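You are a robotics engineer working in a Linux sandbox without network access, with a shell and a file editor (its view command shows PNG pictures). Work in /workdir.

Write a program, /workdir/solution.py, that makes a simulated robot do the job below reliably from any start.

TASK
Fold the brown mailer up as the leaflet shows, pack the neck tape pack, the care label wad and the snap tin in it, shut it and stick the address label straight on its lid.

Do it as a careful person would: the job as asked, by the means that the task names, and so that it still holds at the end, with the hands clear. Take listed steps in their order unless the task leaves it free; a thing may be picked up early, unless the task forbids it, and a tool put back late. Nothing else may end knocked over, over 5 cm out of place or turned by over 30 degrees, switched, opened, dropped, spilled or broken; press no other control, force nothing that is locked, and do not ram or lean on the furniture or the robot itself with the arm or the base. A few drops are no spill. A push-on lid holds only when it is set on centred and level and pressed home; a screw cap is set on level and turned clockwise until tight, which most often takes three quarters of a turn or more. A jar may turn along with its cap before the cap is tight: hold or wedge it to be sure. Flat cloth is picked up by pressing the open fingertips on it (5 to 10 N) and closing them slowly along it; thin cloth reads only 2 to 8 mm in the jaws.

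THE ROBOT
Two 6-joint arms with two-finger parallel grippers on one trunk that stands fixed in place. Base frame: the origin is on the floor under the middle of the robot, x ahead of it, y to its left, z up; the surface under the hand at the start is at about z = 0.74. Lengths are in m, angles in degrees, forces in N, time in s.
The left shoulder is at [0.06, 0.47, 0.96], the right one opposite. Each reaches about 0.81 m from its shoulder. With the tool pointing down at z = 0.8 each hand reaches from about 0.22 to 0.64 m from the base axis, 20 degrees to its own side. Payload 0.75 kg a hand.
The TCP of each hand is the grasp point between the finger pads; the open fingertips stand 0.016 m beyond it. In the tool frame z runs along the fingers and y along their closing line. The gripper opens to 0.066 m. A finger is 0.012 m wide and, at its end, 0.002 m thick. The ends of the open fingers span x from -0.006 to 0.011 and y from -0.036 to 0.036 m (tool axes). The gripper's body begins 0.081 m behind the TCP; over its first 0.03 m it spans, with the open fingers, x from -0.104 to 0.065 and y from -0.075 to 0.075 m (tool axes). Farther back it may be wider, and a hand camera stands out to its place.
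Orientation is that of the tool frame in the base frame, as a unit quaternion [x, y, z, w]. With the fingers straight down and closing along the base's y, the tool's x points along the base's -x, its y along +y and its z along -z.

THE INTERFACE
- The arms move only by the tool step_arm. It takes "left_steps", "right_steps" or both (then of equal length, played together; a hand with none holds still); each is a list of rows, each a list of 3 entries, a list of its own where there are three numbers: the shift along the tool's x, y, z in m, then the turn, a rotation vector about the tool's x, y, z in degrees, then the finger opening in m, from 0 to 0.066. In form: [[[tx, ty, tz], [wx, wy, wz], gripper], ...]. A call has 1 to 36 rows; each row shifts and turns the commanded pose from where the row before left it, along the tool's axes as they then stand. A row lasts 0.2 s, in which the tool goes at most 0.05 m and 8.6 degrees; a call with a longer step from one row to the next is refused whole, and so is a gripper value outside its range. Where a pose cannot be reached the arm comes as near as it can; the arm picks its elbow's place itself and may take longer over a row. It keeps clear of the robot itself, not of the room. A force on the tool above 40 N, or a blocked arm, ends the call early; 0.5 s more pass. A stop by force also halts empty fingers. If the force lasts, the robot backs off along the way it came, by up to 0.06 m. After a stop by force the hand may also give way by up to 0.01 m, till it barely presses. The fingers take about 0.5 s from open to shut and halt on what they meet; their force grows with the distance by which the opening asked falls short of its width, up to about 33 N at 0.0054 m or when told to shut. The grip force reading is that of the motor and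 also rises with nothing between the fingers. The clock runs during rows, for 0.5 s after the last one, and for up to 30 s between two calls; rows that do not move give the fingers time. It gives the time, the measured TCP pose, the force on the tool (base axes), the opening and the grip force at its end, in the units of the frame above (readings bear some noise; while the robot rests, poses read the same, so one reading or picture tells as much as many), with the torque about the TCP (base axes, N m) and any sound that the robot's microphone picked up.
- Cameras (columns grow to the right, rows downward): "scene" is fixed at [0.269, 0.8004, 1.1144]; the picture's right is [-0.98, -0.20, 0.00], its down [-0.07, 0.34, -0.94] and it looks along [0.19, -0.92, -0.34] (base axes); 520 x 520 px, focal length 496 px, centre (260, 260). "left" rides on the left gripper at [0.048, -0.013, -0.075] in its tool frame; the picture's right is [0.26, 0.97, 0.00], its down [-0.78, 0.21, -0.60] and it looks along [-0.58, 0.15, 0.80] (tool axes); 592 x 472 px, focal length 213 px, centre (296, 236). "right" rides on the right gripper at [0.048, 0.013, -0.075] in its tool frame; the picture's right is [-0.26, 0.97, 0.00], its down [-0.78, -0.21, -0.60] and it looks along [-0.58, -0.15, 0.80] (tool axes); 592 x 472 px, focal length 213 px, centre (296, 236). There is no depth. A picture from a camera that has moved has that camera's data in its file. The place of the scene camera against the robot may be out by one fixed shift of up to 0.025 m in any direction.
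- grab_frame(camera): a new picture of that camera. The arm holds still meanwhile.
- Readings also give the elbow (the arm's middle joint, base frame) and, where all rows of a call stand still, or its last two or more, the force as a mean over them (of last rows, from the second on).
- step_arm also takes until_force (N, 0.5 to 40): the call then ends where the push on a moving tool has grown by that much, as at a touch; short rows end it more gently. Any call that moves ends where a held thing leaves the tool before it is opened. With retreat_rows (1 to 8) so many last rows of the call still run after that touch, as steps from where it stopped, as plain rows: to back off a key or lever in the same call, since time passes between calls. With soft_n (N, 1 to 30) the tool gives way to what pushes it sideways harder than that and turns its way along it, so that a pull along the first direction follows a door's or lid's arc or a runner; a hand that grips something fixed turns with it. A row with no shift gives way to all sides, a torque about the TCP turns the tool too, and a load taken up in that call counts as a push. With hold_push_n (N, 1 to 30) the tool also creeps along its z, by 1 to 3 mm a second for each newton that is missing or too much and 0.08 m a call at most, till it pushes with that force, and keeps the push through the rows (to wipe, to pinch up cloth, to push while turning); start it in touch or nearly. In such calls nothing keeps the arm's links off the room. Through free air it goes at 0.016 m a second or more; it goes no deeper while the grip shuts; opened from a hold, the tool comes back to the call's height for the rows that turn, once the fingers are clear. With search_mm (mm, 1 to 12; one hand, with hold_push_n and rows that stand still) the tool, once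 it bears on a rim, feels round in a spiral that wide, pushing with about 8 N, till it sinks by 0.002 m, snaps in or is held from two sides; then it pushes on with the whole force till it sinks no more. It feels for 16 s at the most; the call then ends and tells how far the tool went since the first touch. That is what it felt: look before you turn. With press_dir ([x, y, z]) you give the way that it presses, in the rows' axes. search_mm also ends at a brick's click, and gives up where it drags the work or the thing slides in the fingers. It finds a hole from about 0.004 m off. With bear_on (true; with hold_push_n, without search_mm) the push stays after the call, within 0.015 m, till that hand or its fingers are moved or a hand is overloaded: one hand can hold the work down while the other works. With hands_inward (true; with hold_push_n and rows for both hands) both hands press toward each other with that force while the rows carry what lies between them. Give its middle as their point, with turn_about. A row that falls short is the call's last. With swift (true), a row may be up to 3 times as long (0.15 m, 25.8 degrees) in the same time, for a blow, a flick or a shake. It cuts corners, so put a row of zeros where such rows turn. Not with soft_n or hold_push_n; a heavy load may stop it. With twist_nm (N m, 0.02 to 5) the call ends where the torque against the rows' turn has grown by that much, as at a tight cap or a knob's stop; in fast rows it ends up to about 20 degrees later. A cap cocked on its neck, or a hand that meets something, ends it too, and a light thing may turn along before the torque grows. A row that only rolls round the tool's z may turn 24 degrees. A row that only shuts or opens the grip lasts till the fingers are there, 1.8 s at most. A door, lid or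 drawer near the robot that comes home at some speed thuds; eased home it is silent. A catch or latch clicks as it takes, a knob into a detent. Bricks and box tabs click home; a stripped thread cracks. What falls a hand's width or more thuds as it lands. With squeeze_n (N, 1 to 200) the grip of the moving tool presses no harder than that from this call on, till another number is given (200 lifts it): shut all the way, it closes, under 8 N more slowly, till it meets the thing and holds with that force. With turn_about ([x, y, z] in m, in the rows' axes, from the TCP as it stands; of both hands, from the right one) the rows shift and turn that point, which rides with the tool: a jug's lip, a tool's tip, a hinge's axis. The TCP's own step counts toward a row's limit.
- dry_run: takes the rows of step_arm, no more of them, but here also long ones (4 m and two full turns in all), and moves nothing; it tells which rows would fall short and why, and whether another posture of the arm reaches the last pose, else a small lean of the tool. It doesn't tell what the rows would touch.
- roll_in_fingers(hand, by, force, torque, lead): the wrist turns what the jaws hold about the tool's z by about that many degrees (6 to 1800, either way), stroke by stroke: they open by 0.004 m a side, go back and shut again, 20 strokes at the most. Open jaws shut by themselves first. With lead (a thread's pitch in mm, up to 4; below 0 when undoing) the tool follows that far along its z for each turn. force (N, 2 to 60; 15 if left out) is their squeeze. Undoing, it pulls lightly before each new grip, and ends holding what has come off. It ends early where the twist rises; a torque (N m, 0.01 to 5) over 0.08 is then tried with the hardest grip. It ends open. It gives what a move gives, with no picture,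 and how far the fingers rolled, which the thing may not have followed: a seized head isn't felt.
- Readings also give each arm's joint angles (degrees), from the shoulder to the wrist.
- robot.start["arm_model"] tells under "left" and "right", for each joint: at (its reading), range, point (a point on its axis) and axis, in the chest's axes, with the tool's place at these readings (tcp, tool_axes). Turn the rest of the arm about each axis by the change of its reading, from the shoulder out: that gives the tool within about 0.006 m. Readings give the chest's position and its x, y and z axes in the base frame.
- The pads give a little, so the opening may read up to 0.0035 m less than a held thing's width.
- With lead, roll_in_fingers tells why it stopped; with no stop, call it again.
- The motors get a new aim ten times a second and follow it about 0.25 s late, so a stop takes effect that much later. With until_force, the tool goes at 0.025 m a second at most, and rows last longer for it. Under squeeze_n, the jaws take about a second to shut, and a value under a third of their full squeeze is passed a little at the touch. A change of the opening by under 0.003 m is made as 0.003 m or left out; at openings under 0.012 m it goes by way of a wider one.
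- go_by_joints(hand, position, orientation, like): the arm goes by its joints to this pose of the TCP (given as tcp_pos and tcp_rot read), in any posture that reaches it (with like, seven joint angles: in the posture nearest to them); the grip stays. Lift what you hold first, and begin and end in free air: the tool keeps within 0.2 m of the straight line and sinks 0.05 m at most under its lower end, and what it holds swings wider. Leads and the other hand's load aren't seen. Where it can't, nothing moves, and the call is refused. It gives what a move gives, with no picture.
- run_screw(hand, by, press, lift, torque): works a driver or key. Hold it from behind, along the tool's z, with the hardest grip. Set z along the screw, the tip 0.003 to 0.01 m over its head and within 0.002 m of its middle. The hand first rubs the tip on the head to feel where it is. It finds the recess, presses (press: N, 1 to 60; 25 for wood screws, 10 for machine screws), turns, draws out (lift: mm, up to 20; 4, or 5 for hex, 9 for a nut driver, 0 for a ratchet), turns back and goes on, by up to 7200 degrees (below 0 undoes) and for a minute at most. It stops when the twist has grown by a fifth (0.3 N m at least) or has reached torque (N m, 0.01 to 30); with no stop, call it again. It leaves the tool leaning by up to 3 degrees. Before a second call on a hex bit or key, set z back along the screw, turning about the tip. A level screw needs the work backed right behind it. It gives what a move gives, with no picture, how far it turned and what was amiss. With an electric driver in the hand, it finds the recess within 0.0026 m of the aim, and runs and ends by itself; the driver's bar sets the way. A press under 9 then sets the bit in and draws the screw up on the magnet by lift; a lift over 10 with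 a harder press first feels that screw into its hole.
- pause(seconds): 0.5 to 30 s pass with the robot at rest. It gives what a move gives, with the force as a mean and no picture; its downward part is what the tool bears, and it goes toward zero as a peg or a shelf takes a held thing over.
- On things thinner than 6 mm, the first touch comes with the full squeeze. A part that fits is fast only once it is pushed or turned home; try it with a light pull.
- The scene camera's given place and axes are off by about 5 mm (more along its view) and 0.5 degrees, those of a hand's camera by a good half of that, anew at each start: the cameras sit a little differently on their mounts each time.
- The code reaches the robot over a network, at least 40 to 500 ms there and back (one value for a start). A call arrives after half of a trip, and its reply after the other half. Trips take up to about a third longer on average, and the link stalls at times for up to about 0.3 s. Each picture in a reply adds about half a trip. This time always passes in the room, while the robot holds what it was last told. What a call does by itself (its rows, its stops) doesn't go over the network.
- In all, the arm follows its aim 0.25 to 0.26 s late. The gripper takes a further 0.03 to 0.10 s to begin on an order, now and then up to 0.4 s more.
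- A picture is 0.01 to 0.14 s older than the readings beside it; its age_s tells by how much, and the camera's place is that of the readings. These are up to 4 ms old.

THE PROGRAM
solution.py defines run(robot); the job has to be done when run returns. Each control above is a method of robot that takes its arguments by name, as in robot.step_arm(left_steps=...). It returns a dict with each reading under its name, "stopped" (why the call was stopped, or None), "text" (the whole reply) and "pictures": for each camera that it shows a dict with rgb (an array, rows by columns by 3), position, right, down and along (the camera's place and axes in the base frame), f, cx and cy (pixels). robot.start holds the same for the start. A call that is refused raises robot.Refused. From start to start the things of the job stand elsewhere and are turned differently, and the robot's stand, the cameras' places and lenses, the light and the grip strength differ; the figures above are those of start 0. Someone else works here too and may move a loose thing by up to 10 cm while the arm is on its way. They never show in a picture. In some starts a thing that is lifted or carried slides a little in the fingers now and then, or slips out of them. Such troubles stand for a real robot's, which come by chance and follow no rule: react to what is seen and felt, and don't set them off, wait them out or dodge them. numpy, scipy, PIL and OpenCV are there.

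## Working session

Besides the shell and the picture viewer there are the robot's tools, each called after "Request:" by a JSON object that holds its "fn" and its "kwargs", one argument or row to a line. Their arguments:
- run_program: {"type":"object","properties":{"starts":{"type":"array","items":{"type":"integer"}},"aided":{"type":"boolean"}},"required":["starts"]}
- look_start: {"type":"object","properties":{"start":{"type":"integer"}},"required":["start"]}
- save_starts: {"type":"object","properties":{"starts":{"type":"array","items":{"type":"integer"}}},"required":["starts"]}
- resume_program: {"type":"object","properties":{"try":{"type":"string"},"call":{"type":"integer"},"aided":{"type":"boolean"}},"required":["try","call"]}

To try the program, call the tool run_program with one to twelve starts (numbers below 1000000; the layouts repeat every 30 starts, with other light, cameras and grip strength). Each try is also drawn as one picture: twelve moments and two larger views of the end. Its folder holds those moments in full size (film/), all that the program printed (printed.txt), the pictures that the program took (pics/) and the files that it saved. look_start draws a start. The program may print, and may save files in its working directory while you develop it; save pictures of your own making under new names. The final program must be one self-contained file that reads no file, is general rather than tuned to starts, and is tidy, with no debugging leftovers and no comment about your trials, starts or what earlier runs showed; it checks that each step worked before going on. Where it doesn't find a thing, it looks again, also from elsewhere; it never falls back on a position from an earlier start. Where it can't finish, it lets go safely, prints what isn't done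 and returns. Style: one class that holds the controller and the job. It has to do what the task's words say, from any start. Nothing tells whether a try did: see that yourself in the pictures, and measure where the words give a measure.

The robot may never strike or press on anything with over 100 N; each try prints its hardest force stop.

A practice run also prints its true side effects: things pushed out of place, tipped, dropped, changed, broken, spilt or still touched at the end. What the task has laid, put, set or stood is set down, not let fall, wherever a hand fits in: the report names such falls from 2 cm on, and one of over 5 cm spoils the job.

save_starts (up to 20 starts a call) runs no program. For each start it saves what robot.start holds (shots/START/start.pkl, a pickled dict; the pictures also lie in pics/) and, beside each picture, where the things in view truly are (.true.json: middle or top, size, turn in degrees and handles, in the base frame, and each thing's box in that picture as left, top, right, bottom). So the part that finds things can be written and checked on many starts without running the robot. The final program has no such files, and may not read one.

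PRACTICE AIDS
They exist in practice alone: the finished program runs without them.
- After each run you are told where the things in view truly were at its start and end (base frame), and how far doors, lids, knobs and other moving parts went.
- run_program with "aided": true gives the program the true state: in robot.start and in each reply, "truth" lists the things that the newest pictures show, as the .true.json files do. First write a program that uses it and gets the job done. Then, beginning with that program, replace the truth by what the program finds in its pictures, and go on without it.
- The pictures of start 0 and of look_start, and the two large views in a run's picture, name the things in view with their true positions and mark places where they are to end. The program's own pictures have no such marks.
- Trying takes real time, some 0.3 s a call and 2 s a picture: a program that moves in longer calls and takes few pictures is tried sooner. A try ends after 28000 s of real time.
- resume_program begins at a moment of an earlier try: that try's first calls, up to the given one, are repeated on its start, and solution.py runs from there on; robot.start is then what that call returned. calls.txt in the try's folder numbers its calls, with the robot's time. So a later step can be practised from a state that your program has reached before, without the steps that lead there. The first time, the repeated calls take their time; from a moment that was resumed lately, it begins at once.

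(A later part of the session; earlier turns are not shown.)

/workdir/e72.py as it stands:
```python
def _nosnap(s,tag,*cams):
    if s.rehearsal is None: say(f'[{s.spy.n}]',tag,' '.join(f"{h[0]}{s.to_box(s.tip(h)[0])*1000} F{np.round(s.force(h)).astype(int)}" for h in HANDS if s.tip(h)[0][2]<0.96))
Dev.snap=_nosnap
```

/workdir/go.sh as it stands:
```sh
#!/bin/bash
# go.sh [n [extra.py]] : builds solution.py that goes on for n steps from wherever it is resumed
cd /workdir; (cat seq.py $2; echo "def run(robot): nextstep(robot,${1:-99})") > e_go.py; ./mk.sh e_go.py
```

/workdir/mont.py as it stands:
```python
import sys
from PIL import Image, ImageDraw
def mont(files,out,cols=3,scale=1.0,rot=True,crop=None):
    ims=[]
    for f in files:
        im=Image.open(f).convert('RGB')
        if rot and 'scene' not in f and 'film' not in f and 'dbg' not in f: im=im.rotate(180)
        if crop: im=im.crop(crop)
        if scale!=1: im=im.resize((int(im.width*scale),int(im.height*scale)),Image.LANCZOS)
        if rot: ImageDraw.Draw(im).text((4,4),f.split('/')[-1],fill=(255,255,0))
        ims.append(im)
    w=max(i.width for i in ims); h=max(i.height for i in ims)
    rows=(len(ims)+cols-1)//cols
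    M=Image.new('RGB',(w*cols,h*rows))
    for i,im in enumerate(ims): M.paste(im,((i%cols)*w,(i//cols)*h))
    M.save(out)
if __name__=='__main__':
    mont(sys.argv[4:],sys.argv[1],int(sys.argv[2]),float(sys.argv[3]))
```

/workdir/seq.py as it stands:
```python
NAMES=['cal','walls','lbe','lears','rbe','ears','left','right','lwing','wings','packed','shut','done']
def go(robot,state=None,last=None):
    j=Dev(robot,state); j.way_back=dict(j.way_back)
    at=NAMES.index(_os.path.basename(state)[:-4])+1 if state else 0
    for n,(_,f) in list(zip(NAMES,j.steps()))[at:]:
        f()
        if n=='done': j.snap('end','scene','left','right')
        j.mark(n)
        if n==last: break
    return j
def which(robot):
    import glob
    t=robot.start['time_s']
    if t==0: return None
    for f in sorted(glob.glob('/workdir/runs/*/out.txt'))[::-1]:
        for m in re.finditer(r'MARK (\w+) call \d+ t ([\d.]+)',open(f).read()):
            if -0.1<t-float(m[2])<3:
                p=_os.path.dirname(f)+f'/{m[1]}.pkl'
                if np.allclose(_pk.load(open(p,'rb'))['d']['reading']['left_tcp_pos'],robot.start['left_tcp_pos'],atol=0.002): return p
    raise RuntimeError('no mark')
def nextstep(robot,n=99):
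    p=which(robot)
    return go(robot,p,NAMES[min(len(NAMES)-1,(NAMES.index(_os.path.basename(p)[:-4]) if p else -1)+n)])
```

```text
truly, parts that move: brown mailer left back ear turns from 90 (shut) to 0 (open) degrees: 0 at the start, -78.8 to 146 on the way, 89.5 at the end; brown mailer left lid wing turns from 90 (shut) to 0 (open) degrees: 0 at the start, 0 to 158.9 on the way, 94.7 at the end; brown mailer left inner wall turns from 90 (shut) to 0 (open) degrees: 0 at the start, -0.1 to 115.9 on the way, 90.3 at the end; brown mailer left wall top turns from 90 (shut) to 0 (open) degrees: 0 at the start, -0.9 to 98.2 on the way, 89.1 at the end; brown mailer left outer wall turns from 90 (shut) to 0 (open) degrees: -0 at the start, -1.8 to 90.3 on the way, 89.6 at the end; brown mailer back wall turns from 90 (shut) to 0 (open) degrees: -0 at the start, -0 to 162.8 on the way, 91.1 at the end; brown mailer right back ear turns from 90 (shut) to 0 (open) degrees: 0 at the start, -41.3 to 145.9 on the way, 89.5 at the end; brown mailer right outer wall turns from 90 (shut) to 0 (open) degrees: -0 at the start, -0.8 to 90.4 on the way, 89.6 at the end
The mailer is folded, packed, shut and labelled.

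start 132: the program ran to its end; ended at 1624 s after 668 calls; force stops 0; side effects: none; picture: runs/120_start132/film.png
truly, at the start (base frame, m): brown mailer middle [0.319, 0.144, 0.741], turned -128.0 degrees; neck tape pack middle [0.52, 0.379, 0.756], turned -165.0 degrees; brown mailer inside top [0.322, 0.142, 0.743], turned -128.0 degrees; care label wad middle [0.478, 0.51, 0.757], turned -158.0 degrees; snap tin middle [0.495, 0.445, 0.757], turned -162.0 degrees; address label middle [0.374, -0.208, 0.816], turned -57.0 degrees; brown mailer right outer wall middle [0.243, 0.046, 0.741], turned to -0.0 degrees (shut 90.0, open 0.0); brown mailer right back ear middle [0.317, 0.001, 0.741], turned to 0.0 degrees (shut 90.0, open 0.0); brown mailer right wall top middle [0.221, 0.018, 0.741], turned to 0.0 degrees (shut 90.0, open 0.0); brown mailer right inner wall middle [0.2, -0.009, 0.741], turned to 0.0 degrees (shut 90.0, open 0.0); brown mailer back wall middle [0.389, 0.091, 0.741], turned to -0.0 degrees (shut 90.0, open 0.0); brown mailer right front ear middle [0.18, 0.107, 0.741], turned to -0.0 degrees (shut 90.0, open 0.0); brown mailer right lid wing middle [0.393, -0.046, 0.741], turned to 0.0 degrees (shut 90.0, open 0.0); brown mailer front wall middle [0.25, 0.198, 0.741], turned to 0.0 degrees (shut 90.0, open 0.0); brown mailer lid middle [0.457, 0.038, 0.741], turned to -0.0 degrees (shut 90.0, open 0.0); brown mailer left back ear middle [0.458, 0.182, 0.741], turned to 0.0 degrees (shut 90.0, open 0.0)
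truly, at the end (base frame, m): address label middle [0.353, 0.09, 0.804], turned -82.0 degrees; brown mailer left wall top middle [0.34, 0.179, 0.805], turned to 88.8 degrees (shut 90.0, open 0.0); brown mailer right wall top middle [0.369, 0.001, 0.804], turned to 94.0 degrees (shut 90.0, open 0.0); label feeder middle [0.424, -0.174, 0.777], turned -57.0 degrees; brown mailer left outer wall middle [0.339, 0.183, 0.773], turned to 89.6 degrees (shut 90.0, open 0.0); brown mailer left lid wing middle [0.342, 0.17, 0.779], turned to 93.1 degrees (shut 90.0, open 0.0); brown mailer left inner wall middle [0.34, 0.175, 0.774], turned to 90.5 degrees (shut 90.0, open 0.0); brown mailer right outer wall middle [0.369, -0.002, 0.773], turned to 89.6 degrees (shut 90.0, open 0.0); brown mailer right lid wing middle [0.368, 0.01, 0.779], turned to 92.2 degrees (shut 90.0, open 0.0); brown mailer right inner wall middle [0.368, 0.005, 0.773], turned to 85.4 degrees (shut 90.0, open 0.0); brown mailer lid middle [0.355, 0.09, 0.802], turned to 91.3 degrees (shut 90.0, open 0.0); brown mailer front wall middle [0.298, 0.081, 0.773], turned to 89.3 degrees (shut 90.0, open 0.0); brown mailer tuck flap middle [0.301, 0.082, 0.772], turned to 88.3 degrees (shut 90.0, open 0.0); brown mailer back wall middle [0.409, 0.099, 0.773], turned to 91.1 degrees (shut 90.0, open 0.0); trim board middle [0.499, 0.444, 0.744], turned -162.0 degrees; pressing cloth middle [0.47, -0.409, 0.762], its own corners [[0.421, -0.491, 0.75], [0.524, -0.483, 0.748], [0.528, -0.334, 0.767], [0.391, -0.345, 0.796]], 35% lying open
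truly, parts that move: brown mailer right outer wall turns from 90 (shut) to 0 (open) degrees: -0 at the start, -2.2 to 90.4 on the way, 89.6 at the end; brown mailer right back ear turns from 90 (shut) to 0 (open) degrees: 0 at the start, -45.2 to 145.3 on the way, 89.5 at the end; brown mailer right wall top turns from 90 (shut) to 0 (open) degrees: 0 at the start, -0.4 to 98.1 on the way, 94 at the end; brown mailer right inner wall turns from 90 (shut) to 0 (open) degrees: 0 at the start, 0 to 115.4 on the way, 85.4 at the end; brown mailer back wall turns from 90 (shut) to 0 (open) degrees: -0 at the start, -0 to 162.9 on the way, 91.1 at the end; brown mailer right front ear turns from 90 (shut) to 0 (open) degrees: -0 at the start, -65.5 to 140.8 on the way, 89.5 at the end; brown mailer right lid wing turns from 90 (shut) to 0 (open) degrees: 0 at the start, -0.3 to 157.4 on the way, 92.2 at the end; brown mailer front wall turns from 90 (shut) to 0 (open) degrees: 0 at the start, 0 to 158.5 on the way, 89.3 at the end
The mailer is folded, packed, shut and labelled.

start 129: the program ran to its end; ended at 1473 s after 671 calls; force stops 0; side effects: none; picture: runs/120_start129/film.png
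truly, at the start (base frame, m): brown mailer middle [0.391, 0.172, 0.741], turned -65.0 degrees; neck tape pack middle [0.551, 0.43, 0.756], turned -117.0 degrees; brown mailer inside top [0.395, 0.174, 0.743], turned -65.0 degrees; care label wad middle [0.425, 0.487, 0.757], turned -110.0 degrees; snap tin middle [0.484, 0.456, 0.757], turned -114.0 degrees; address label middle [0.416, -0.206, 0.816], turned -69.0 degrees; brown mailer right front ear middle [0.362, 0.031, 0.741], turned to -0.0 degrees (shut 90.0, open 0.0); brown mailer front wall middle [0.312, 0.135, 0.741], turned to 0.0 degrees (shut 90.0, open 0.0); brown mailer right outer wall middle [0.444, 0.059, 0.741], turned to -0.0 degrees (shut 90.0, open 0.0); brown mailer right wall top middle [0.459, 0.028, 0.741], turned to 0.0 degrees (shut 90.0, open 0.0); brown mailer right inner wall middle [0.474, -0.004, 0.741], turned to 0.0 degrees (shut 90.0, open 0.0); brown mailer left front ear middle [0.264, 0.24, 0.741], turned to -0.0 degrees (shut 90.0, open 0.0); label feeder middle [0.472, -0.183, 0.777], turned -69.0 degrees; brown mailer left inner wall middle [0.309, 0.348, 0.741], turned to 0.0 degrees (shut 90.0, open 0.0); brown mailer left wall top middle [0.324, 0.317, 0.741], turned to 0.0 degrees (shut 90.0, open 0.0); brown mailer right back ear middle [0.519, 0.105, 0.741], turned to 0.0 degrees (shut 90.0, open 0.0)
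truly, at the end (base frame, m): address label middle [0.343, 0.031, 0.804], turned -87.0 degrees; brown mailer left wall top middle [0.337, 0.125, 0.805], turned to 87.4 degrees (shut 90.0, open 0.0); brown mailer right wall top middle [0.348, -0.055, 0.805], turned to 88.2 degrees (shut 90.0, open 0.0); brown mailer left outer wall middle [0.337, 0.128, 0.773], turned to 89.6 degrees (shut 90.0, open 0.0); brown mailer left inner wall middle [0.337, 0.121, 0.774], turned to 91.9 degrees (shut 90.0, open 0.0); brown mailer left lid wing middle [0.339, 0.114, 0.779], turned to 95.2 degrees (shut 90.0, open 0.0); brown mailer right outer wall middle [0.348, -0.059, 0.773], turned to 89.6 degrees (shut 90.0, open 0.0); brown mailer right inner wall middle [0.348, -0.052, 0.774], turned to 91.1 degrees (shut 90.0, open 0.0); brown mailer right lid wing middle [0.349, -0.044, 0.779], turned to 97.0 degrees (shut 90.0, open 0.0); label feeder middle [0.472, -0.183, 0.777], turned -69.0 degrees; brown mailer lid middle [0.343, 0.035, 0.802], turned to 91.5 degrees (shut 90.0, open 0.0); brown mailer front wall middle [0.286, 0.031, 0.773], turned to 89.4 degrees (shut 90.0, open 0.0); brown mailer tuck flap middle [0.289, 0.031, 0.772], turned to 88.1 degrees (shut 90.0, open 0.0); brown mailer back wall middle [0.399, 0.038, 0.773], turned to 90.9 degrees (shut 90.0, open 0.0); trim board middle [0.489, 0.458, 0.744], turned -114.0 degrees; pressing cloth middle [0.521, -0.408, 0.762], its own corners [[0.471, -0.491, 0.75], [0.575, -0.483, 0.748], [0.578, -0.334, 0.767], [0.441, -0.345, 0.795]], 35% lying open
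truly, parts that move: brown mailer right front ear turns from 90 (shut) to 0 (open) degrees: -0 at the start, -65.9 to 142.9 on the way, 89.5 at the end; brown mailer front wall turns from 90 (shut) to 0 (open) degrees: 0 at the start, 0 to 159.2 on the way, 89.4 at the end; brown mailer right outer wall turns from 90 (shut) to 0 (open) degrees: -0 at the start, -0.4 to 90.4 on the way, 89.6 at the end; brown mailer right wall top turns from 90 (shut) to 0 (open) degrees: 0 at the start, -0.2 to 97.2 on the way, 88.2 at the end; brown mailer right inner wall turns from 90 (shut) to 0 (open) degrees: 0 at the start, 0 to 111.3 on the way, 91.1 at the end; brown mailer left front ear turns from 90 (shut) to 0 (open) degrees: -0 at the start, -33.6 to 141.2 on the way, 89.5 at the end; brown mailer left inner wall turns from 90 (shut) to 0 (open) degrees: 0 at the start, -0.3 to 108.7 on the way, 91.9 at the end; brown mailer left wall top turns from 90 (shut) to 0 (open) degrees: 0 at the start, -1.6 to 98 on the way, 87.4 at the end
The mailer is folded, packed, shut and labelled.

start 123: the program ran to its end; ended at 1360 s after 658 calls; force stops 0; side effects: none; picture: runs/120_start123/film.png
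truly, at the start (base frame, m): brown mailer middle [0.351, 0.088, 0.741], turned -71.0 degrees; neck tape pack middle [0.496, 0.459, 0.756], turned 2.0 degrees; brown mailer inside top [0.354, 0.09, 0.743], turned -71.0 degrees; care label wad middle [0.508, 0.322, 0.757], turned 9.0 degrees; snap tin middle [0.506, 0.389, 0.757], turned 5.0 degrees; address label middle [0.362, -0.22, 0.816], turned -67.0 degrees; brown mailer right front ear middle [0.307, -0.049, 0.741], turned to -0.0 degrees (shut 90.0, open 0.0); brown mailer front wall middle [0.268, 0.06, 0.741], turned to 0.0 degrees (shut 90.0, open 0.0); brown mailer right outer wall middle [0.392, -0.03, 0.741], turned to -0.0 degrees (shut 90.0, open 0.0); brown mailer right wall top middle [0.403, -0.063, 0.741], turned to 0.0 degrees (shut 90.0, open 0.0); brown mailer right inner wall middle [0.415, -0.095, 0.741], turned to 0.0 degrees (shut 90.0, open 0.0); brown mailer left front ear middle [0.231, 0.168, 0.741], turned to -0.0 degrees (shut 90.0, open 0.0); brown mailer right back ear middle [0.47, 0.008, 0.741], turned to 0.0 degrees (shut 90.0, open 0.0); brown mailer back wall middle [0.434, 0.117, 0.741], turned to -0.0 degrees (shut 90.0, open 0.0); label feeder middle [0.418, -0.196, 0.777], turned -67.0 degrees; brown mailer left outer wall middle [0.31, 0.206, 0.741], turned to -0.0 degrees (shut 90.0, open 0.0)
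truly, at the end (base frame, m): address label middle [0.36, 0.074, 0.804], turned -80.0 degrees; brown mailer left wall top middle [0.347, 0.158, 0.805], turned to 90.4 degrees (shut 90.0, open 0.0); brown mailer right wall top middle [0.38, -0.02, 0.804], turned to 94.1 degrees (shut 90.0, open 0.0); label feeder middle [0.417, -0.196, 0.777], turned -68.0 degrees; brown mailer left outer wall middle [0.346, 0.161, 0.773], turned to 89.6 degrees (shut 90.0, open 0.0); brown mailer left lid wing middle [0.35, 0.148, 0.779], turned to 94.7 degrees (shut 90.0, open 0.0); brown mailer left inner wall middle [0.348, 0.154, 0.773], turned to 88.9 degrees (shut 90.0, open 0.0); brown mailer right outer wall middle [0.381, -0.023, 0.773], turned to 89.6 degrees (shut 90.0, open 0.0); brown mailer right lid wing middle [0.379, -0.01, 0.779], turned to 94.5 degrees (shut 90.0, open 0.0); brown mailer right inner wall middle [0.379, -0.016, 0.773], turned to 85.2 degrees (shut 90.0, open 0.0); brown mailer lid middle [0.364, 0.069, 0.802], turned to 91.4 degrees (shut 90.0, open 0.0); brown mailer front wall middle [0.308, 0.059, 0.773], turned to 89.4 degrees (shut 90.0, open 0.0); brown mailer tuck flap middle [0.311, 0.059, 0.772], turned to 88.2 degrees (shut 90.0, open 0.0); brown mailer back wall middle [0.418, 0.079, 0.773], turned to 91.0 degrees (shut 90.0, open 0.0); trim board middle [0.502, 0.392, 0.744], turned 5.0 degrees; pressing cloth middle [0.471, -0.408, 0.762], its own corners [[0.421, -0.491, 0.75], [0.525, -0.483, 0.748], [0.528, -0.334, 0.767], [0.392, -0.345, 0.796]], 35% lying open
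truly, parts that move: brown mailer right front ear turns from 90 (shut) to 0 (open) degrees: -0 at the start, -58 to 142.1 on the way, 89.5 at the end; brown mailer front wall turns from 90 (shut) to 0 (open) degrees: 0 at the start, 0 to 157 on the way, 89.4 at the end; brown mailer right outer wall turns from 90 (shut) to 0 (open) degrees: -0 at the start, -2.2 to 90.4 on the way, 89.6 at the end; brown mailer right wall top turns from 90 (shut) to 0 (open) degrees: 0 at the start, -0.2 to 95 on the way, 94.1 at the end; brown mailer right inner wall turns from 90 (shut) to 0 (open) degrees: 0 at the start, 0 to 103.8 on the way, 85.2 at the end; brown mailer left front ear turns from 90 (shut) to 0 (open) degrees: -0 at the start, -28.7 to 143.2 on the way, 89.5 at the end; brown mailer right back ear turns from 90 (shut) to 0 (open) degrees: 0 at the start, -45.2 to 145.1 on the way, 89.5 at the end; brown mailer back wall turns from 90 (shut) to 0 (open) degrees: -0 at the start, -0 to 163.2 on the way, 91 at the end
The mailer is folded, packed, shut and labelled.

start 137: the program ran to its end; ended at 573 s after 243 calls; force stops 0; side effects: none; picture: runs/120_start137/film.png
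truly, at the start (base frame, m): brown mailer middle [0.351, 0.128, 0.741], turned -71.0 degrees; neck tape pack middle [0.351, 0.501, 0.756], turned 11.0 degrees; brown mailer inside top [0.355, 0.13, 0.743], turned -71.0 degrees; care label wad middle [0.383, 0.367, 0.757], turned 18.0 degrees; snap tin middle [0.371, 0.433, 0.757], turned 14.0 degrees; address label middle [0.364, -0.214, 0.816], turned -67.0 degrees; brown mailer right front ear middle [0.307, -0.009, 0.741], turned to -0.0 degrees (shut 90.0, open 0.0); brown mailer front wall middle [0.268, 0.099, 0.741], turned to 0.0 degrees (shut 90.0, open 0.0); brown mailer right outer wall middle [0.392, 0.01, 0.741], turned to -0.0 degrees (shut 90.0, open 0.0); brown mailer right wall top middle [0.404, -0.023, 0.741], turned to 0.0 degrees (shut 90.0, open 0.0); brown mailer right inner wall middle [0.415, -0.055, 0.741], turned to 0.0 degrees (shut 90.0, open 0.0); brown mailer right back ear middle [0.471, 0.048, 0.741], turned to 0.0 degrees (shut 90.0, open 0.0); brown mailer left front ear middle [0.231, 0.208, 0.741], turned to -0.0 degrees (shut 90.0, open 0.0); brown mailer back wall middle [0.434, 0.157, 0.741], turned to -0.0 degrees (shut 90.0, open 0.0); brown mailer left outer wall middle [0.31, 0.246, 0.741], turned to -0.0 degrees (shut 90.0, open 0.0); label feeder middle [0.42, -0.191, 0.777], turned -67.0 degrees
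truly, at the end (base frame, m): brown mailer middle [0.333, 0.093, 0.741], turned -94.0 degrees; neck tape pack middle [0.351, 0.501, 0.756], turned 11.0 degrees; brown mailer inside top [0.337, 0.093, 0.743], turned -94.0 degrees; care label wad middle [0.383, 0.367, 0.757], turned 18.0 degrees; snap tin middle [0.371, 0.433, 0.757], turned 14.0 degrees; address label middle [0.364, -0.214, 0.816], turned -67.0 degrees; brown mailer left lid wing middle [0.442, 0.191, 0.851], turned to 15.1 degrees (shut 90.0, open 0.0); brown mailer left back ear middle [0.411, 0.203, 0.769], turned to -1.2 degrees (shut 90.0, open 0.0); brown mailer tuck flap middle [0.477, 0.084, 0.922], turned to 0.0 degrees (shut 90.0, open 0.0); brown mailer lid middle [0.44, 0.086, 0.848], turned to -1.2 degrees (shut 90.0, open 0.0); brown mailer back wall middle [0.403, 0.089, 0.77], turned to 65.1 degrees (shut 90.0, open 0.0); brown mailer left outer wall middle [0.342, 0.218, 0.742], turned to 0.2 degrees (shut 90.0, open 0.0); brown mailer left wall top middle [0.344, 0.253, 0.742], turned to -0.0 degrees (shut 90.0, open 0.0); brown mailer left inner wall middle [0.346, 0.287, 0.742], turned to 0.0 degrees (shut 90.0, open 0.0); brown mailer front wall middle [0.246, 0.099, 0.742], turned to 0.2 degrees (shut 90.0, open 0.0); brown mailer right front ear middle [0.239, -0.015, 0.742], turned to 1.0 degrees (shut 90.0, open 0.0)
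truly, parts that move: brown mailer right front ear turns from 90 (shut) to 0 (open) degrees: -0 at the start, -0 to 1.4 on the way, 1 at the end; brown mailer front wall turns from 90 (shut) to 0 (open) degrees: 0 at the start, 0 to 0.2 on the way, 0.2 at the end; brown mailer right outer wall turns from 90 (shut) to 0 (open) degrees: -0 at the start, -1.2 to 0.7 on the way, -0 at the end; brown mailer right wall top turns from 90 (shut) to 0 (open) degrees: 0 at the start, 0 to 1.2 on the way, 0.8 at the end; brown mailer right inner wall turns from 90 (shut) to 0 (open) degrees: 0 at the start, 0 to 1.3 on the way, 1 at the end; brown mailer right back ear turns from 90 (shut) to 0 (open) degrees: 0 at the start, -1.2 to 0.1 on the way, -1.2 at the end; brown mailer left front ear turns from 90 (shut) to 0 (open) degrees: -0 at the start, -0 to 0.3 on the way, 0.3 at the end; brown mailer back wall turns from 90 (shut) to 0 (open) degrees: -0 at the start, -0 to 135.1 on the way, 65.1 at the end
Stopped: the right hand missed the front wall. Not done: the front and back walls, the left back ear, the left front ear, the right back ear, the right front ear, the left wall, the right wall, the lid's left flaps, the lid's right flaps, packing, shutting the lid, the label.

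start 144: the program ran to its end; ended at 1394 s after 639 calls; force stops 0; side effects: none; picture: runs/120_start144/film.png
truly, at the start (base frame, m): brown mailer middle [0.334, 0.102, 0.741], turned -72.0 degrees; neck tape pack middle [0.367, 0.513, 0.756], turned -28.0 degrees; brown mailer inside top [0.338, 0.103, 0.743], turned -72.0 degrees; care label wad middle [0.31, 0.387, 0.757], turned -21.0 degrees; snap tin middle [0.341, 0.446, 0.757], turned -25.0 degrees; address label middle [0.383, -0.195, 0.816], turned -95.0 degrees; brown mailer front wall middle [0.251, 0.075, 0.741], turned to 0.0 degrees (shut 90.0, open 0.0); brown mailer right front ear middle [0.288, -0.034, 0.741], turned to -0.0 degrees (shut 90.0, open 0.0); brown mailer right outer wall middle [0.373, -0.017, 0.741], turned to -0.0 degrees (shut 90.0, open 0.0); brown mailer right wall top middle [0.384, -0.05, 0.741], turned to 0.0 degrees (shut 90.0, open 0.0); brown mailer right inner wall middle [0.395, -0.082, 0.741], turned to 0.0 degrees (shut 90.0, open 0.0); brown mailer back wall middle [0.418, 0.13, 0.741], turned to -0.0 degrees (shut 90.0, open 0.0); brown mailer right back ear middle [0.452, 0.02, 0.741], turned to 0.0 degrees (shut 90.0, open 0.0); brown mailer left front ear middle [0.216, 0.184, 0.741], turned to -0.0 degrees (shut 90.0, open 0.0); brown mailer left outer wall middle [0.295, 0.221, 0.741], turned to -0.0 degrees (shut 90.0, open 0.0); brown mailer left wall top middle [0.284, 0.254, 0.741], turned to 0.0 degrees (shut 90.0, open 0.0)
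truly, at the end (base frame, m): address label middle [0.365, 0.09, 0.804], turned -81.0 degrees; brown mailer left wall top middle [0.348, 0.182, 0.805], turned to 88.4 degrees (shut 90.0, open 0.0); brown mailer right wall top middle [0.381, 0.004, 0.804], turned to 94.2 degrees (shut 90.0, open 0.0); brown mailer left outer wall middle [0.348, 0.185, 0.773], turned to 89.6 degrees (shut 90.0, open 0.0); brown mailer left lid wing middle [0.351, 0.172, 0.779], turned to 94.5 degrees (shut 90.0, open 0.0); brown mailer left inner wall middle [0.349, 0.178, 0.774], turned to 90.9 degrees (shut 90.0, open 0.0); label feeder middle [0.444, -0.2, 0.777], turned -95.0 degrees; brown mailer right outer wall middle [0.382, 0.001, 0.773], turned to 89.6 degrees (shut 90.0, open 0.0); brown mailer right lid wing middle [0.381, 0.014, 0.779], turned to 93.6 degrees (shut 90.0, open 0.0); brown mailer right inner wall middle [0.381, 0.008, 0.773], turned to 85.2 degrees (shut 90.0, open 0.0); brown mailer lid middle [0.365, 0.093, 0.802], turned to 91.3 degrees (shut 90.0, open 0.0); trim board middle [0.339, 0.451, 0.744], turned -25.0 degrees; brown mailer front wall middle [0.309, 0.082, 0.773], turned to 89.3 degrees (shut 90.0, open 0.0); brown mailer tuck flap middle [0.312, 0.083, 0.772], turned to 88.3 degrees (shut 90.0, open 0.0); brown mailer back wall middle [0.42, 0.103, 0.773], turned to 91.1 degrees (shut 90.0, open 0.0); pressing cloth middle [0.47, -0.409, 0.762], its own corners [[0.421, -0.491, 0.75], [0.524, -0.483, 0.748], [0.528, -0.334, 0.767], [0.391, -0.345, 0.796]], 35% lying open
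truly, parts that move: brown mailer front wall turns from 90 (shut) to 0 (open) degrees: 0 at the start, 0 to 158.1 on the way, 89.3 at the end; brown mailer right front ear turns from 90 (shut) to 0 (open) degrees: -0 at the start, -64.8 to 141.5 on the way, 89.5 at the end; brown mailer right outer wall turns from 90 (shut) to 0 (open) degrees: -0 at the start, -2.7 to 90.4 on the way, 89.6 at the end; brown mailer right wall top turns from 90 (shut) to 0 (open) degrees: 0 at the start, -0.2 to 98.8 on the way, 94.2 at the end; brown mailer right inner wall turns from 90 (shut) to 0 (open) degrees: 0 at the start, 0 to 109.4 on the way, 85.2 at the end; brown mailer back wall turns from 90 (shut) to 0 (open) degrees: -0 at the start, -0.1 to 163.1 on the way, 91.1 at the end; brown mailer right back ear turns from 90 (shut) to 0 (open) degrees: 0 at the start, -45.2 to 145 on the way, 89.5 at the end; brown mailer left front ear turns from 90 (shut) to 0 (open) degrees: -0 at the start, -32.5 to 142.9 on the way, 89.5 at the end
The mailer is folded, packed, shut and labelled.

start 126: the program ran to its end; ended at 1446 s after 687 calls; force stops 0; side effects: none; picture: runs/120_start126/film.png
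truly, at the start (base frame, m): brown mailer middle [0.31, -0.037, 0.741], turned -93.0 degrees; neck tape pack middle [0.534, 0.304, 0.756], turned -97.0 degrees; brown mailer inside top [0.314, -0.037, 0.743], turned -93.0 degrees; care label wad middle [0.397, 0.313, 0.757], turned -90.0 degrees; snap tin middle [0.463, 0.305, 0.757], turned -94.0 degrees; address label middle [0.4, -0.252, 0.816], turned -110.0 degrees; brown mailer back wall middle [0.398, -0.041, 0.741], turned to -0.0 degrees (shut 90.0, open 0.0); brown mailer left inner wall middle [0.319, 0.157, 0.741], turned to 0.0 degrees (shut 90.0, open 0.0); brown mailer right back ear middle [0.392, -0.156, 0.741], turned to 0.0 degrees (shut 90.0, open 0.0); brown mailer left wall top middle [0.318, 0.123, 0.741], turned to 0.0 degrees (shut 90.0, open 0.0); brown mailer right outer wall middle [0.305, -0.162, 0.741], turned to -0.0 degrees (shut 90.0, open 0.0); brown mailer lid middle [0.485, -0.045, 0.741], turned to -0.0 degrees (shut 90.0, open 0.0); brown mailer front wall middle [0.223, -0.033, 0.741], turned to 0.0 degrees (shut 90.0, open 0.0); brown mailer left back ear middle [0.402, 0.074, 0.741], turned to 0.0 degrees (shut 90.0, open 0.0); brown mailer left outer wall middle [0.316, 0.088, 0.741], turned to -0.0 degrees (shut 90.0, open 0.0); trim board middle [0.467, 0.308, 0.744], turned -94.0 degrees
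truly, at the end (base frame, m): address label middle [0.348, 0.03, 0.804], turned -88.0 degrees; brown mailer left wall top middle [0.34, 0.121, 0.805], turned to 87.8 degrees (shut 90.0, open 0.0); brown mailer right wall top middle [0.354, -0.059, 0.804], turned to 91.9 degrees (shut 90.0, open 0.0); brown mailer left outer wall middle [0.34, 0.125, 0.773], turned to 89.6 degrees (shut 90.0, open 0.0); brown mailer left lid wing middle [0.342, 0.113, 0.779], turned to 90.4 degrees (shut 90.0, open 0.0); brown mailer right outer wall middle [0.354, -0.062, 0.773], turned to 89.6 degrees (shut 90.0, open 0.0); brown mailer left inner wall middle [0.341, 0.118, 0.774], turned to 91.5 degrees (shut 90.0, open 0.0); brown mailer right lid wing middle [0.354, -0.049, 0.779], turned to 93.1 degrees (shut 90.0, open 0.0); brown mailer right inner wall middle [0.353, -0.055, 0.773], turned to 87.5 degrees (shut 90.0, open 0.0); label feeder middle [0.457, -0.272, 0.777], turned -110.0 degrees; brown mailer lid middle [0.347, 0.031, 0.802], turned to 91.3 degrees (shut 90.0, open 0.0); trim board middle [0.474, 0.31, 0.744], turned -93.0 degrees; brown mailer front wall middle [0.29, 0.027, 0.773], turned to 89.3 degrees (shut 90.0, open 0.0); brown mailer tuck flap middle [0.293, 0.027, 0.772], turned to 88.3 degrees (shut 90.0, open 0.0); brown mailer back wall middle [0.403, 0.036, 0.773], turned to 91.1 degrees (shut 90.0, open 0.0); pressing cloth middle [0.471, -0.508, 0.762], its own corners [[0.421, -0.591, 0.75], [0.525, -0.583, 0.748], [0.528, -0.434, 0.767], [0.392, -0.445, 0.796]], 35% lying open
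truly, parts that move: brown mailer back wall turns from 90 (shut) to 0 (open) degrees: -0 at the start, -0 to 162.8 on the way, 91.1 at the end; brown mailer left inner wall turns from 90 (shut) to 0 (open) degrees: 0 at the start, -0.7 to 112.4 on the way, 91.5 at the end; brown mailer right back ear turns from 90 (shut) to 0 (open) degrees: 0 at the start, -41.5 to 145.5 on the way, 89.5 at the end; brown mailer left wall top turns from 90 (shut) to 0 (open) degrees: 0 at the start, -0.6 to 99.1 on the way, 87.8 at the end; brown mailer right outer wall turns from 90 (shut) to 0 (open) degrees: -0 at the start, -0.6 to 90.3 on the way, 89.6 at the end; brown mailer lid turns from 90 (shut) to 0 (open) degrees: -0 at the start, -59.3 to 91.3 on the way, 91.3 at the end; brown mailer front wall turns from 90 (shut) to 0 (open) degrees: 0 at the start, 0 to 149.5 on the way, 89.3 at the end; brown mailer left back ear turns from 90 (shut) to 0 (open) degrees: 0 at the start, -78.8 to 146.1 on the way, 89.5 at the end
The mailer is folded, packed, shut and labelled.

start 136: the program ran to its end; ended at 1243 s after 631 calls; force stops 0; side effects: none; picture: runs/120_start136/film.png
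truly, at the start (base frame, m): brown mailer middle [0.312, -0.06, 0.741], turned -80.0 degrees; neck tape pack middle [0.472, 0.239, 0.756], turned -117.0 degrees; brown mailer inside top [0.316, -0.059, 0.743], turned -80.0 degrees; care label wad middle [0.346, 0.296, 0.757], turned -110.0 degrees; snap tin middle [0.405, 0.264, 0.757], turned -114.0 degrees; address label middle [0.39, -0.349, 0.816], turned -82.0 degrees; brown mailer right back ear middle [0.417, -0.159, 0.741], turned to 0.0 degrees (shut 90.0, open 0.0); brown mailer right outer wall middle [0.333, -0.183, 0.741], turned to -0.0 degrees (shut 90.0, open 0.0); brown mailer right wall top middle [0.339, -0.217, 0.741], turned to 0.0 degrees (shut 90.0, open 0.0); brown mailer right inner wall middle [0.344, -0.251, 0.741], turned to 0.0 degrees (shut 90.0, open 0.0); brown mailer back wall middle [0.399, -0.045, 0.741], turned to -0.0 degrees (shut 90.0, open 0.0); brown mailer right lid wing middle [0.502, -0.134, 0.741], turned to 0.0 degrees (shut 90.0, open 0.0); brown mailer right front ear middle [0.246, -0.187, 0.741], turned to -0.0 degrees (shut 90.0, open 0.0); label feeder middle [0.45, -0.34, 0.777], turned -82.0 degrees; brown mailer lid middle [0.484, -0.031, 0.741], turned to -0.0 degrees (shut 90.0, open 0.0); brown mailer front wall middle [0.226, -0.074, 0.741], turned to 0.0 degrees (shut 90.0, open 0.0)
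truly, at the end (base frame, m): address label middle [0.35, 0.037, 0.804], turned -86.0 degrees; brown mailer left wall top middle [0.339, 0.132, 0.805], turned to 88.6 degrees (shut 90.0, open 0.0); brown mailer right wall top middle [0.354, -0.048, 0.805], turned to 88.8 degrees (shut 90.0, open 0.0); brown mailer left outer wall middle [0.338, 0.135, 0.773], turned to 89.6 degrees (shut 90.0, open 0.0); brown mailer left lid wing middle [0.34, 0.122, 0.779], turned to 95.1 degrees (shut 90.0, open 0.0); brown mailer left inner wall middle [0.339, 0.128, 0.774], turned to 90.8 degrees (shut 90.0, open 0.0); brown mailer right outer wall middle [0.354, -0.051, 0.773], turned to 89.6 degrees (shut 90.0, open 0.0); brown mailer right lid wing middle [0.354, -0.038, 0.779], turned to 94.0 degrees (shut 90.0, open 0.0); brown mailer right inner wall middle [0.353, -0.044, 0.774], turned to 90.5 degrees (shut 90.0, open 0.0); trim board middle [0.41, 0.267, 0.744], turned -114.0 degrees; brown mailer lid middle [0.347, 0.042, 0.802], turned to 91.3 degrees (shut 90.0, open 0.0); brown mailer front wall middle [0.289, 0.037, 0.773], turned to 89.3 degrees (shut 90.0, open 0.0); brown mailer tuck flap middle [0.292, 0.037, 0.772], turned to 88.3 degrees (shut 90.0, open 0.0); label feeder middle [0.45, -0.34, 0.777], turned -82.0 degrees; brown mailer back wall middle [0.402, 0.047, 0.773], turned to 91.1 degrees (shut 90.0, open 0.0)
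truly, parts that move: brown mailer right back ear turns from 90 (shut) to 0 (open) degrees: 0 at the start, -41.3 to 144.6 on the way, 89.5 at the end; brown mailer right outer wall turns from 90 (shut) to 0 (open) degrees: -0 at the start, -0.1 to 90.4 on the way, 89.6 at the end; brown mailer right wall top turns from 90 (shut) to 0 (open) degrees: 0 at the start, -0.4 to 98.1 on the way, 88.8 at the end; brown mailer right inner wall turns from 90 (shut) to 0 (open) degrees: 0 at the start, -0.2 to 110.9 on the way, 90.5 at the end; brown mailer back wall turns from 90 (shut) to 0 (open) degrees: -0 at the start, -0 to 162.8 on the way, 91.1 at the end; brown mailer right lid wing turns from 90 (shut) to 0 (open) degrees: 0 at the start, 0 to 157.7 on the way, 94 at the end; brown mailer right front ear turns from 90 (shut) to 0 (open) degrees: -0 at the start, -55.2 to 143 on the way, 89.5 at the end; brown mailer lid turns from 90 (shut) to 0 (open) degrees: -0 at the start, -55.2 to 91.3 on the way, 91.3 at the end
The mailer is folded, packed, shut and labelled.
```

```bash
cd /workdir && for s in 137 148; do ls runs/120_start$s/pics | grep png | awk -F_ '$1>=60' | sed 's/.png//; s/_left/l/; s/_right/r/' | tr '\n' ' '; echo; done; cat pic.sh; python3 - <<'E'
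import cv2,glob,numpy as np
fs=[f for f in sorted(glob.glob('/workdir/runs/120_start137/pics/*.png')) if int(f.split('/')[-1][:3])>=60]
fs=fs[-24:-12]
ims=[]
for f in fs:
    im=np.ascontiguousarray(cv2.imread(f)[::-1,::-1]); cv2.putText(im,f.split('/')[-1],(6,24),0,0.9,(0,255,255),2); ims.append(cv2.resize(im,None,fx=0.6,fy=0.6))
cv2.imwrite('/workdir/dbg/a.png',np.vstack([np.hstack(ims[i:i+4]) for i in (0,4,8)]))
E
```

```text
062l 063r 082l 083r 101l 102r 109l 120l 122l 130l 153r 162l 163r 176l 177r 193l 194r 204r 212l 213r 227l 228r 237r 245l 246r 259l 260r 270r 278l 279r 
060r 078l 079r 097l 098r 105l 113l 116l 123l 125l 133l 156r 166l 167r 173r 175r 186r 211l 212r 220l 221r 236l 237r 256l 257r 272l 273r 276l 277r 292l 293r 296l 297r 308r 316l 317r 330l 331r 346l 347r 356r 364l 365r 378l 379r 393l 394r 
#!/bin/bash
# pic.sh TRY first last [cols scale]
cd /workdir; python3 - "$@" <<'P'
import sys,glob
from mont import mont
a=sys.argv[1:]; F=sorted(glob.glob(f'runs/{a[0]}/s[0-9]*.png') or glob.glob(f'runs/{a[0]}*/s[0-9]*.png'))
if ',' in a[1]: F=[F[int(i)-1] for i in a[1].split(',') if i]
else:
    i,j=int(a[1]),int(a[2]); F=F[i:] if i<0 else F[i-1:j]
mont(F,'dbg/a.png',int(a[3]) if len(a)>3 else 4,float(a[4]) if len(a)>4 else 0.7,rot=False)
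P
```

View /workdir/dbg/a.png

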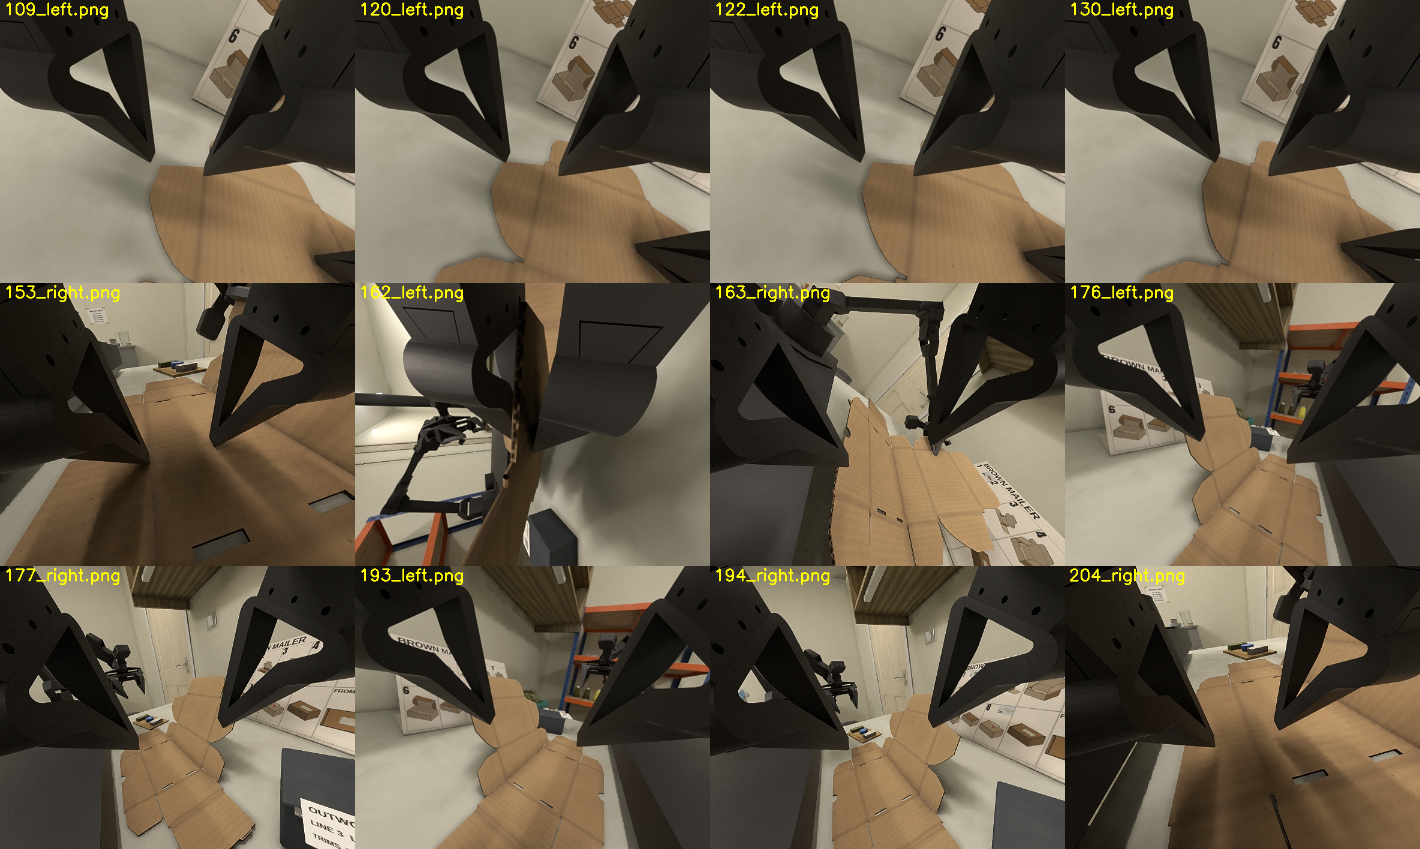

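```bash
cd /workdir && cp -r src src_bak_120 && cp final.py final_120.py && ./go.sh 2 e72.py; grep -h -B1 -A1 "'floor'" runs/11[257]_start*/out.txt | grep -E "fit .*floor" | cut -c1-130 | head -30
```

```text
      fit 0 [330.6 -27.4  -0.4] {'floor': 18.3, 'back': 55.2, 'lift': 88.4}
      fit 0 [313.9  82.3   0.2] {'floor': 19.0, 'back': 55.3, 'lift': 90.2}
      fit 0 [316.   77.9   0.6] {'floor': 19.4, 'back': 56.1, 'lift': 86.6}
      fit 0 [321.5  80.4  -2.3] {'floor': 20.1, 'back': 56.9, 'lift': 85.4}
      fit 0 [324.1  40.9   1.7] {'floor': 19.4, 'back': 56.1, 'lift': 85.2}
      fit 0 [325.9 -26.5   1.3] {'floor': 18.3, 'back': 55.4, 'lift': 89.7}
      fit 0 [320.8  61.8   2.8] {'floor': 20.6, 'back': 56.8, 'lift': 90.8}
      fit 0 [323.5  64.2  -6.1] {'floor': 17.1, 'back': 53.5, 'lift': 83.6}
      fit 0 [319.8  64.3  -0.2] {'floor': 20.2, 'back': 56.8, 'lift': 87.8}
      fit 0 [333.1 -30.5   2.9] {'floor': 18.8, 'back': 55.2, 'lift': 89.5}
      fit 0 [322.4  82.5   0.7] {'floor': 18.9, 'back': 56.0, 'lift': 88.8}
      fit 0 [319.2  91.5  -3.9] {'floor': 19.5, 'back': 56.4, 'lift': 87.7}
      fit 0 [317.6  34.9  -1.9] {'floor': 20.3, 'back': 56.8, 'lift': 88.6}
      fit 0 [324.2 -16.5  -0.4] {'floor': 20.8, 'back': 57.3, 'lift': 86.4}
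      fit 0 [311.8  78.6  -3.6] {'floor': 19.9, 'back': 56.6, 'lift': 87.3}
      fit 0 [311.5  81.6  -0.7] {'floor': 21.6, 'back': 58.1, 'lift': 88.4}
      fit 0 [308.  103.    0.7] {'floor': 21.0, 'back': 56.7, 'lift': 85.9}
      fit 0 [318.9  32.8   3.9] {'floor': 20.1, 'back': 56.0, 'lift': 88.2}
      fit 0 [319.2  23.5  -1.6] {'floor': 20.1, 'back': 57.0, 'lift': 86.1}
      fit 0 [314.3 -67.9  -4.5] {'floor': 19.5, 'back': 57.5, 'lift': 87.3}
      fit 0 [318.6 -45.    1.9] {'floor': 20.0, 'back': 56.6, 'lift': 87.4}
      fit 0 [325.7 -30.6  -2. ] {'floor': 19.0, 'back': 56.0, 'lift': 92.3}
      fit 0 [319.9 102.1  -0.5] {'floor': 20.7, 'back': 57.2, 'lift': 87.0}
      fit 0 [313.3 -62.3  -3.3] {'floor': 19.9, 'back': 56.0, 'lift': 90.0}
      fit 0 [318.3  92.   -2.3] {'floor': 19.9, 'back': 56.4, 'lift': 88.3}
```

Request:
{"fn": "run_program", "kwargs": {
  "starts": [137,148],
  "aided": true
}}

```text
start 137: the program ran to its end; ended at 399 s after 169 calls; force stops 0; side effects: none; picture: runs/121_start137/film.png
truly, at the start (base frame, m): brown mailer middle [0.351, 0.128, 0.741], turned -71.0 degrees; neck tape pack middle [0.351, 0.501, 0.756], turned 11.0 degrees; brown mailer inside top [0.355, 0.13, 0.743], turned -71.0 degrees; care label wad middle [0.383, 0.367, 0.757], turned 18.0 degrees; snap tin middle [0.371, 0.433, 0.757], turned 14.0 degrees; address label middle [0.364, -0.214, 0.816], turned -67.0 degrees; brown mailer right front ear middle [0.307, -0.009, 0.741], turned to -0.0 degrees (shut 90.0, open 0.0); brown mailer front wall middle [0.268, 0.099, 0.741], turned to 0.0 degrees (shut 90.0, open 0.0); brown mailer right outer wall middle [0.392, 0.01, 0.741], turned to -0.0 degrees (shut 90.0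, open 0.0); brown mailer right wall top middle [0.404, -0.023, 0.741], turned to 0.0 degrees (shut 90.0, open 0.0); brown mailer right inner wall middle [0.415, -0.055, 0.741], turned to 0.0 degrees (shut 90.0, open 0.0); brown mailer right back ear middle [0.471, 0.048, 0.741], turned to 0.0 degrees (shut 90.0, open 0.0); brown mailer left front ear middle [0.231, 0.208, 0.741], turned to -0.0 degrees (shut 90.0, open 0.0); brown mailer back wall middle [0.434, 0.157, 0.741], turned to -0.0 degrees (shut 90.0, open 0.0); brown mailer left outer wall middle [0.31, 0.246, 0.741], turned to -0.0 degrees (shut 90.0, open 0.0); label feeder middle [0.42, -0.191, 0.777], turned -67.0 degrees
truly, at the end (base frame, m): brown mailer middle [0.328, 0.095, 0.741], turned -89.0 degrees; neck tape pack middle [0.351, 0.501, 0.756], turned 11.0 degrees; brown mailer inside top [0.332, 0.095, 0.743], turned -89.0 degrees; care label wad middle [0.383, 0.367, 0.757], turned 18.0 degrees; snap tin middle [0.371, 0.433, 0.757], turned 14.0 degrees; address label middle [0.364, -0.214, 0.816], turned -67.0 degrees; brown mailer left lid wing middle [0.409, 0.2, 0.855], turned to 15.5 degrees (shut 90.0, open 0.0); brown mailer right lid wing middle [0.417, -0.009, 0.851], turned to 0.1 degrees (shut 90.0, open 0.0); brown mailer left front ear middle [0.258, 0.205, 0.772], turned to -30.7 degrees (shut 90.0, open 0.0); brown mailer left inner wall middle [0.325, 0.289, 0.742], turned to -0.0 degrees (shut 90.0, open 0.0); brown mailer right inner wall middle [0.331, -0.1, 0.742], turned to 0.1 degrees (shut 90.0, open 0.0); brown mailer left wall top middle [0.326, 0.254, 0.742], turned to 0.0 degrees (shut 90.0, open 0.0); brown mailer right front ear middle [0.262, -0.018, 0.772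], turned to -30.7 degrees (shut 90.0, open 0.0); brown mailer right wall top middle [0.33, -0.065, 0.742], turned to 0.2 degrees (shut 90.0, open 0.0); brown mailer left outer wall middle [0.326, 0.22, 0.742], turned to 0.1 degrees (shut 90.0, open 0.0); label feeder middle [0.42, -0.191, 0.777], turned -67.0 degrees
truly, parts that move: brown mailer right front ear turns from 90 (shut) to 0 (open) degrees: -0 at the start, -63.4 to -0 on the way, -30.7 at the end; brown mailer front wall turns from 90 (shut) to 0 (open) degrees: 0 at the start, 0 to 157.2 on the way, 92.4 at the end; brown mailer right outer wall turns from 90 (shut) to 0 (open) degrees: -0 at the start, -0 to 0.8 on the way, 0.4 at the end; brown mailer right wall top turns from 90 (shut) to 0 (open) degrees: 0 at the start, 0 to 0.4 on the way, 0.2 at the end; brown mailer right inner wall turns from 90 (shut) to 0 (open) degrees: 0 at the start, 0 to 0.1 on the way, 0.1 at the end; brown mailer right back ear turns from 90 (shut) to 0 (open) degrees: 0 at the start, 0 to 0.1 on the way, -0 at the end; brown mailer left front ear turns from 90 (shut) to 0 (open) degrees: -0 at the start, -30.7 to 0.8 on the way, -30.7 at the end; brown mailer back wall turns from 90 (shut) to 0 (open) degrees: -0 at the start, -0 to 162.9 on the way, 88.6 at the end

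start 148: the program ran to its end; ended at 327 s after 159 calls; force stops 0; side effects: none; picture: runs/121_start148/film.png
truly, at the start (base frame, m): brown mailer middle [0.362, -0.047, 0.741], turned -127.0 degrees; neck tape pack middle [0.362, 0.19, 0.756], turned 159.0 degrees; brown mailer inside top [0.365, -0.049, 0.743], turned -127.0 degrees; care label wad middle [0.405, 0.321, 0.757], turned 166.0 degrees; snap tin middle [0.381, 0.259, 0.757], turned 162.0 degrees; address label middle [0.413, -0.361, 0.816], turned -115.0 degrees; brown mailer right outer wall middle [0.286, -0.147, 0.741], turned to -0.0 degrees (shut 90.0, open 0.0); brown mailer right back ear middle [0.362, -0.191, 0.741], turned to 0.0 degrees (shut 90.0, open 0.0); brown mailer right wall top middle [0.265, -0.174, 0.741], turned to 0.0 degrees (shut 90.0, open 0.0); brown mailer right front ear middle [0.224, -0.086, 0.741], turned to -0.0 degrees (shut 90.0, open 0.0); brown mailer back wall middle [0.432, -0.1, 0.741], turned to -0.0 degrees (shut 90.0, open 0.0); brown mailer right inner wall middle [0.245, -0.202, 0.741], turned to 0.0 degrees (shut 90.0, open 0.0); brown mailer front wall middle [0.292, 0.006, 0.741], turned to 0.0 degrees (shut 90.0, open 0.0); brown mailer right lid wing middle [0.438, -0.237, 0.741], turned to 0.0 degrees (shut 90.0, open 0.0); brown mailer lid middle [0.501, -0.152, 0.741], turned to -0.0 degrees (shut 90.0, open 0.0); brown mailer left outer wall middle [0.438, 0.053, 0.741], turned to -0.0 degrees (shut 90.0, open 0.0)
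truly, at the end (base frame, m): brown mailer middle [0.317, -0.06, 0.741], turned -85.0 degrees; neck tape pack middle [0.364, 0.191, 0.756], turned 159.0 degrees; brown mailer inside top [0.321, -0.06, 0.743], turned -85.0 degrees; care label wad middle [0.406, 0.322, 0.757], turned 166.0 degrees; snap tin middle [0.382, 0.26, 0.757], turned 162.0 degrees; address label middle [0.413, -0.361, 0.816], turned -115.0 degrees; brown mailer left lid wing middle [0.391, 0.051, 0.854], turned to 10.5 degrees (shut 90.0, open 0.0); brown mailer right lid wing middle [0.413, -0.158, 0.852], turned to 0.1 degrees (shut 90.0, open 0.0); brown mailer left front ear middle [0.239, 0.044, 0.772], turned to -33.7 degrees (shut 90.0, open 0.0); brown mailer left inner wall middle [0.3, 0.133, 0.742], turned to -0.0 degrees (shut 90.0, open 0.0); brown mailer right inner wall middle [0.333, -0.254, 0.742], turned to -0.0 degrees (shut 90.0, open 0.0); brown mailer right front ear middle [0.258, -0.177, 0.772], turned to -33.7 degrees (shut 90.0, open 0.0); brown mailer left wall top middle [0.303, 0.099, 0.742], turned to 0.2 degrees (shut 90.0, open 0.0); brown mailer right wall top middle [0.33, -0.22, 0.742], turned to -0.0 degrees (shut 90.0, open 0.0); brown mailer left outer wall middle [0.306, 0.064, 0.742], turned to 0.3 degrees (shut 90.0, open 0.0); brown mailer right outer wall middle [0.327, -0.185, 0.742], turned to 0.0 degrees (shut 90.0, open 0.0)
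truly, parts that move: brown mailer right outer wall turns from 90 (shut) to 0 (open) degrees: -0 at the start, -0 to 0.8 on the way, 0 at the end; brown mailer right back ear turns from 90 (shut) to 0 (open) degrees: 0 at the start, -43.1 to 0.1 on the way, -43.1 at the end; brown mailer right wall top turns from 90 (shut) to 0 (open) degrees: 0 at the start, 0 to 0 on the way, -0 at the end; brown mailer right front ear turns from 90 (shut) to 0 (open) degrees: -0 at the start, -66.5 to -0 on the way, -33.7 at the end; brown mailer back wall turns from 90 (shut) to 0 (open) degrees: -0 at the start, -0 to 162.9 on the way, 87.1 at the end; brown mailer right inner wall turns from 90 (shut) to 0 (open) degrees: 0 at the start, 0 to 0 on the way, -0 at the end; brown mailer front wall turns from 90 (shut) to 0 (open) degrees: 0 at the start, 0 to 158.6 on the way, 92.9 at the end; brown mailer right lid wing turns from 90 (shut) to 0 (open) degrees: 0 at the start, 0 to 0.1 on the way, 0.1 at the end
```

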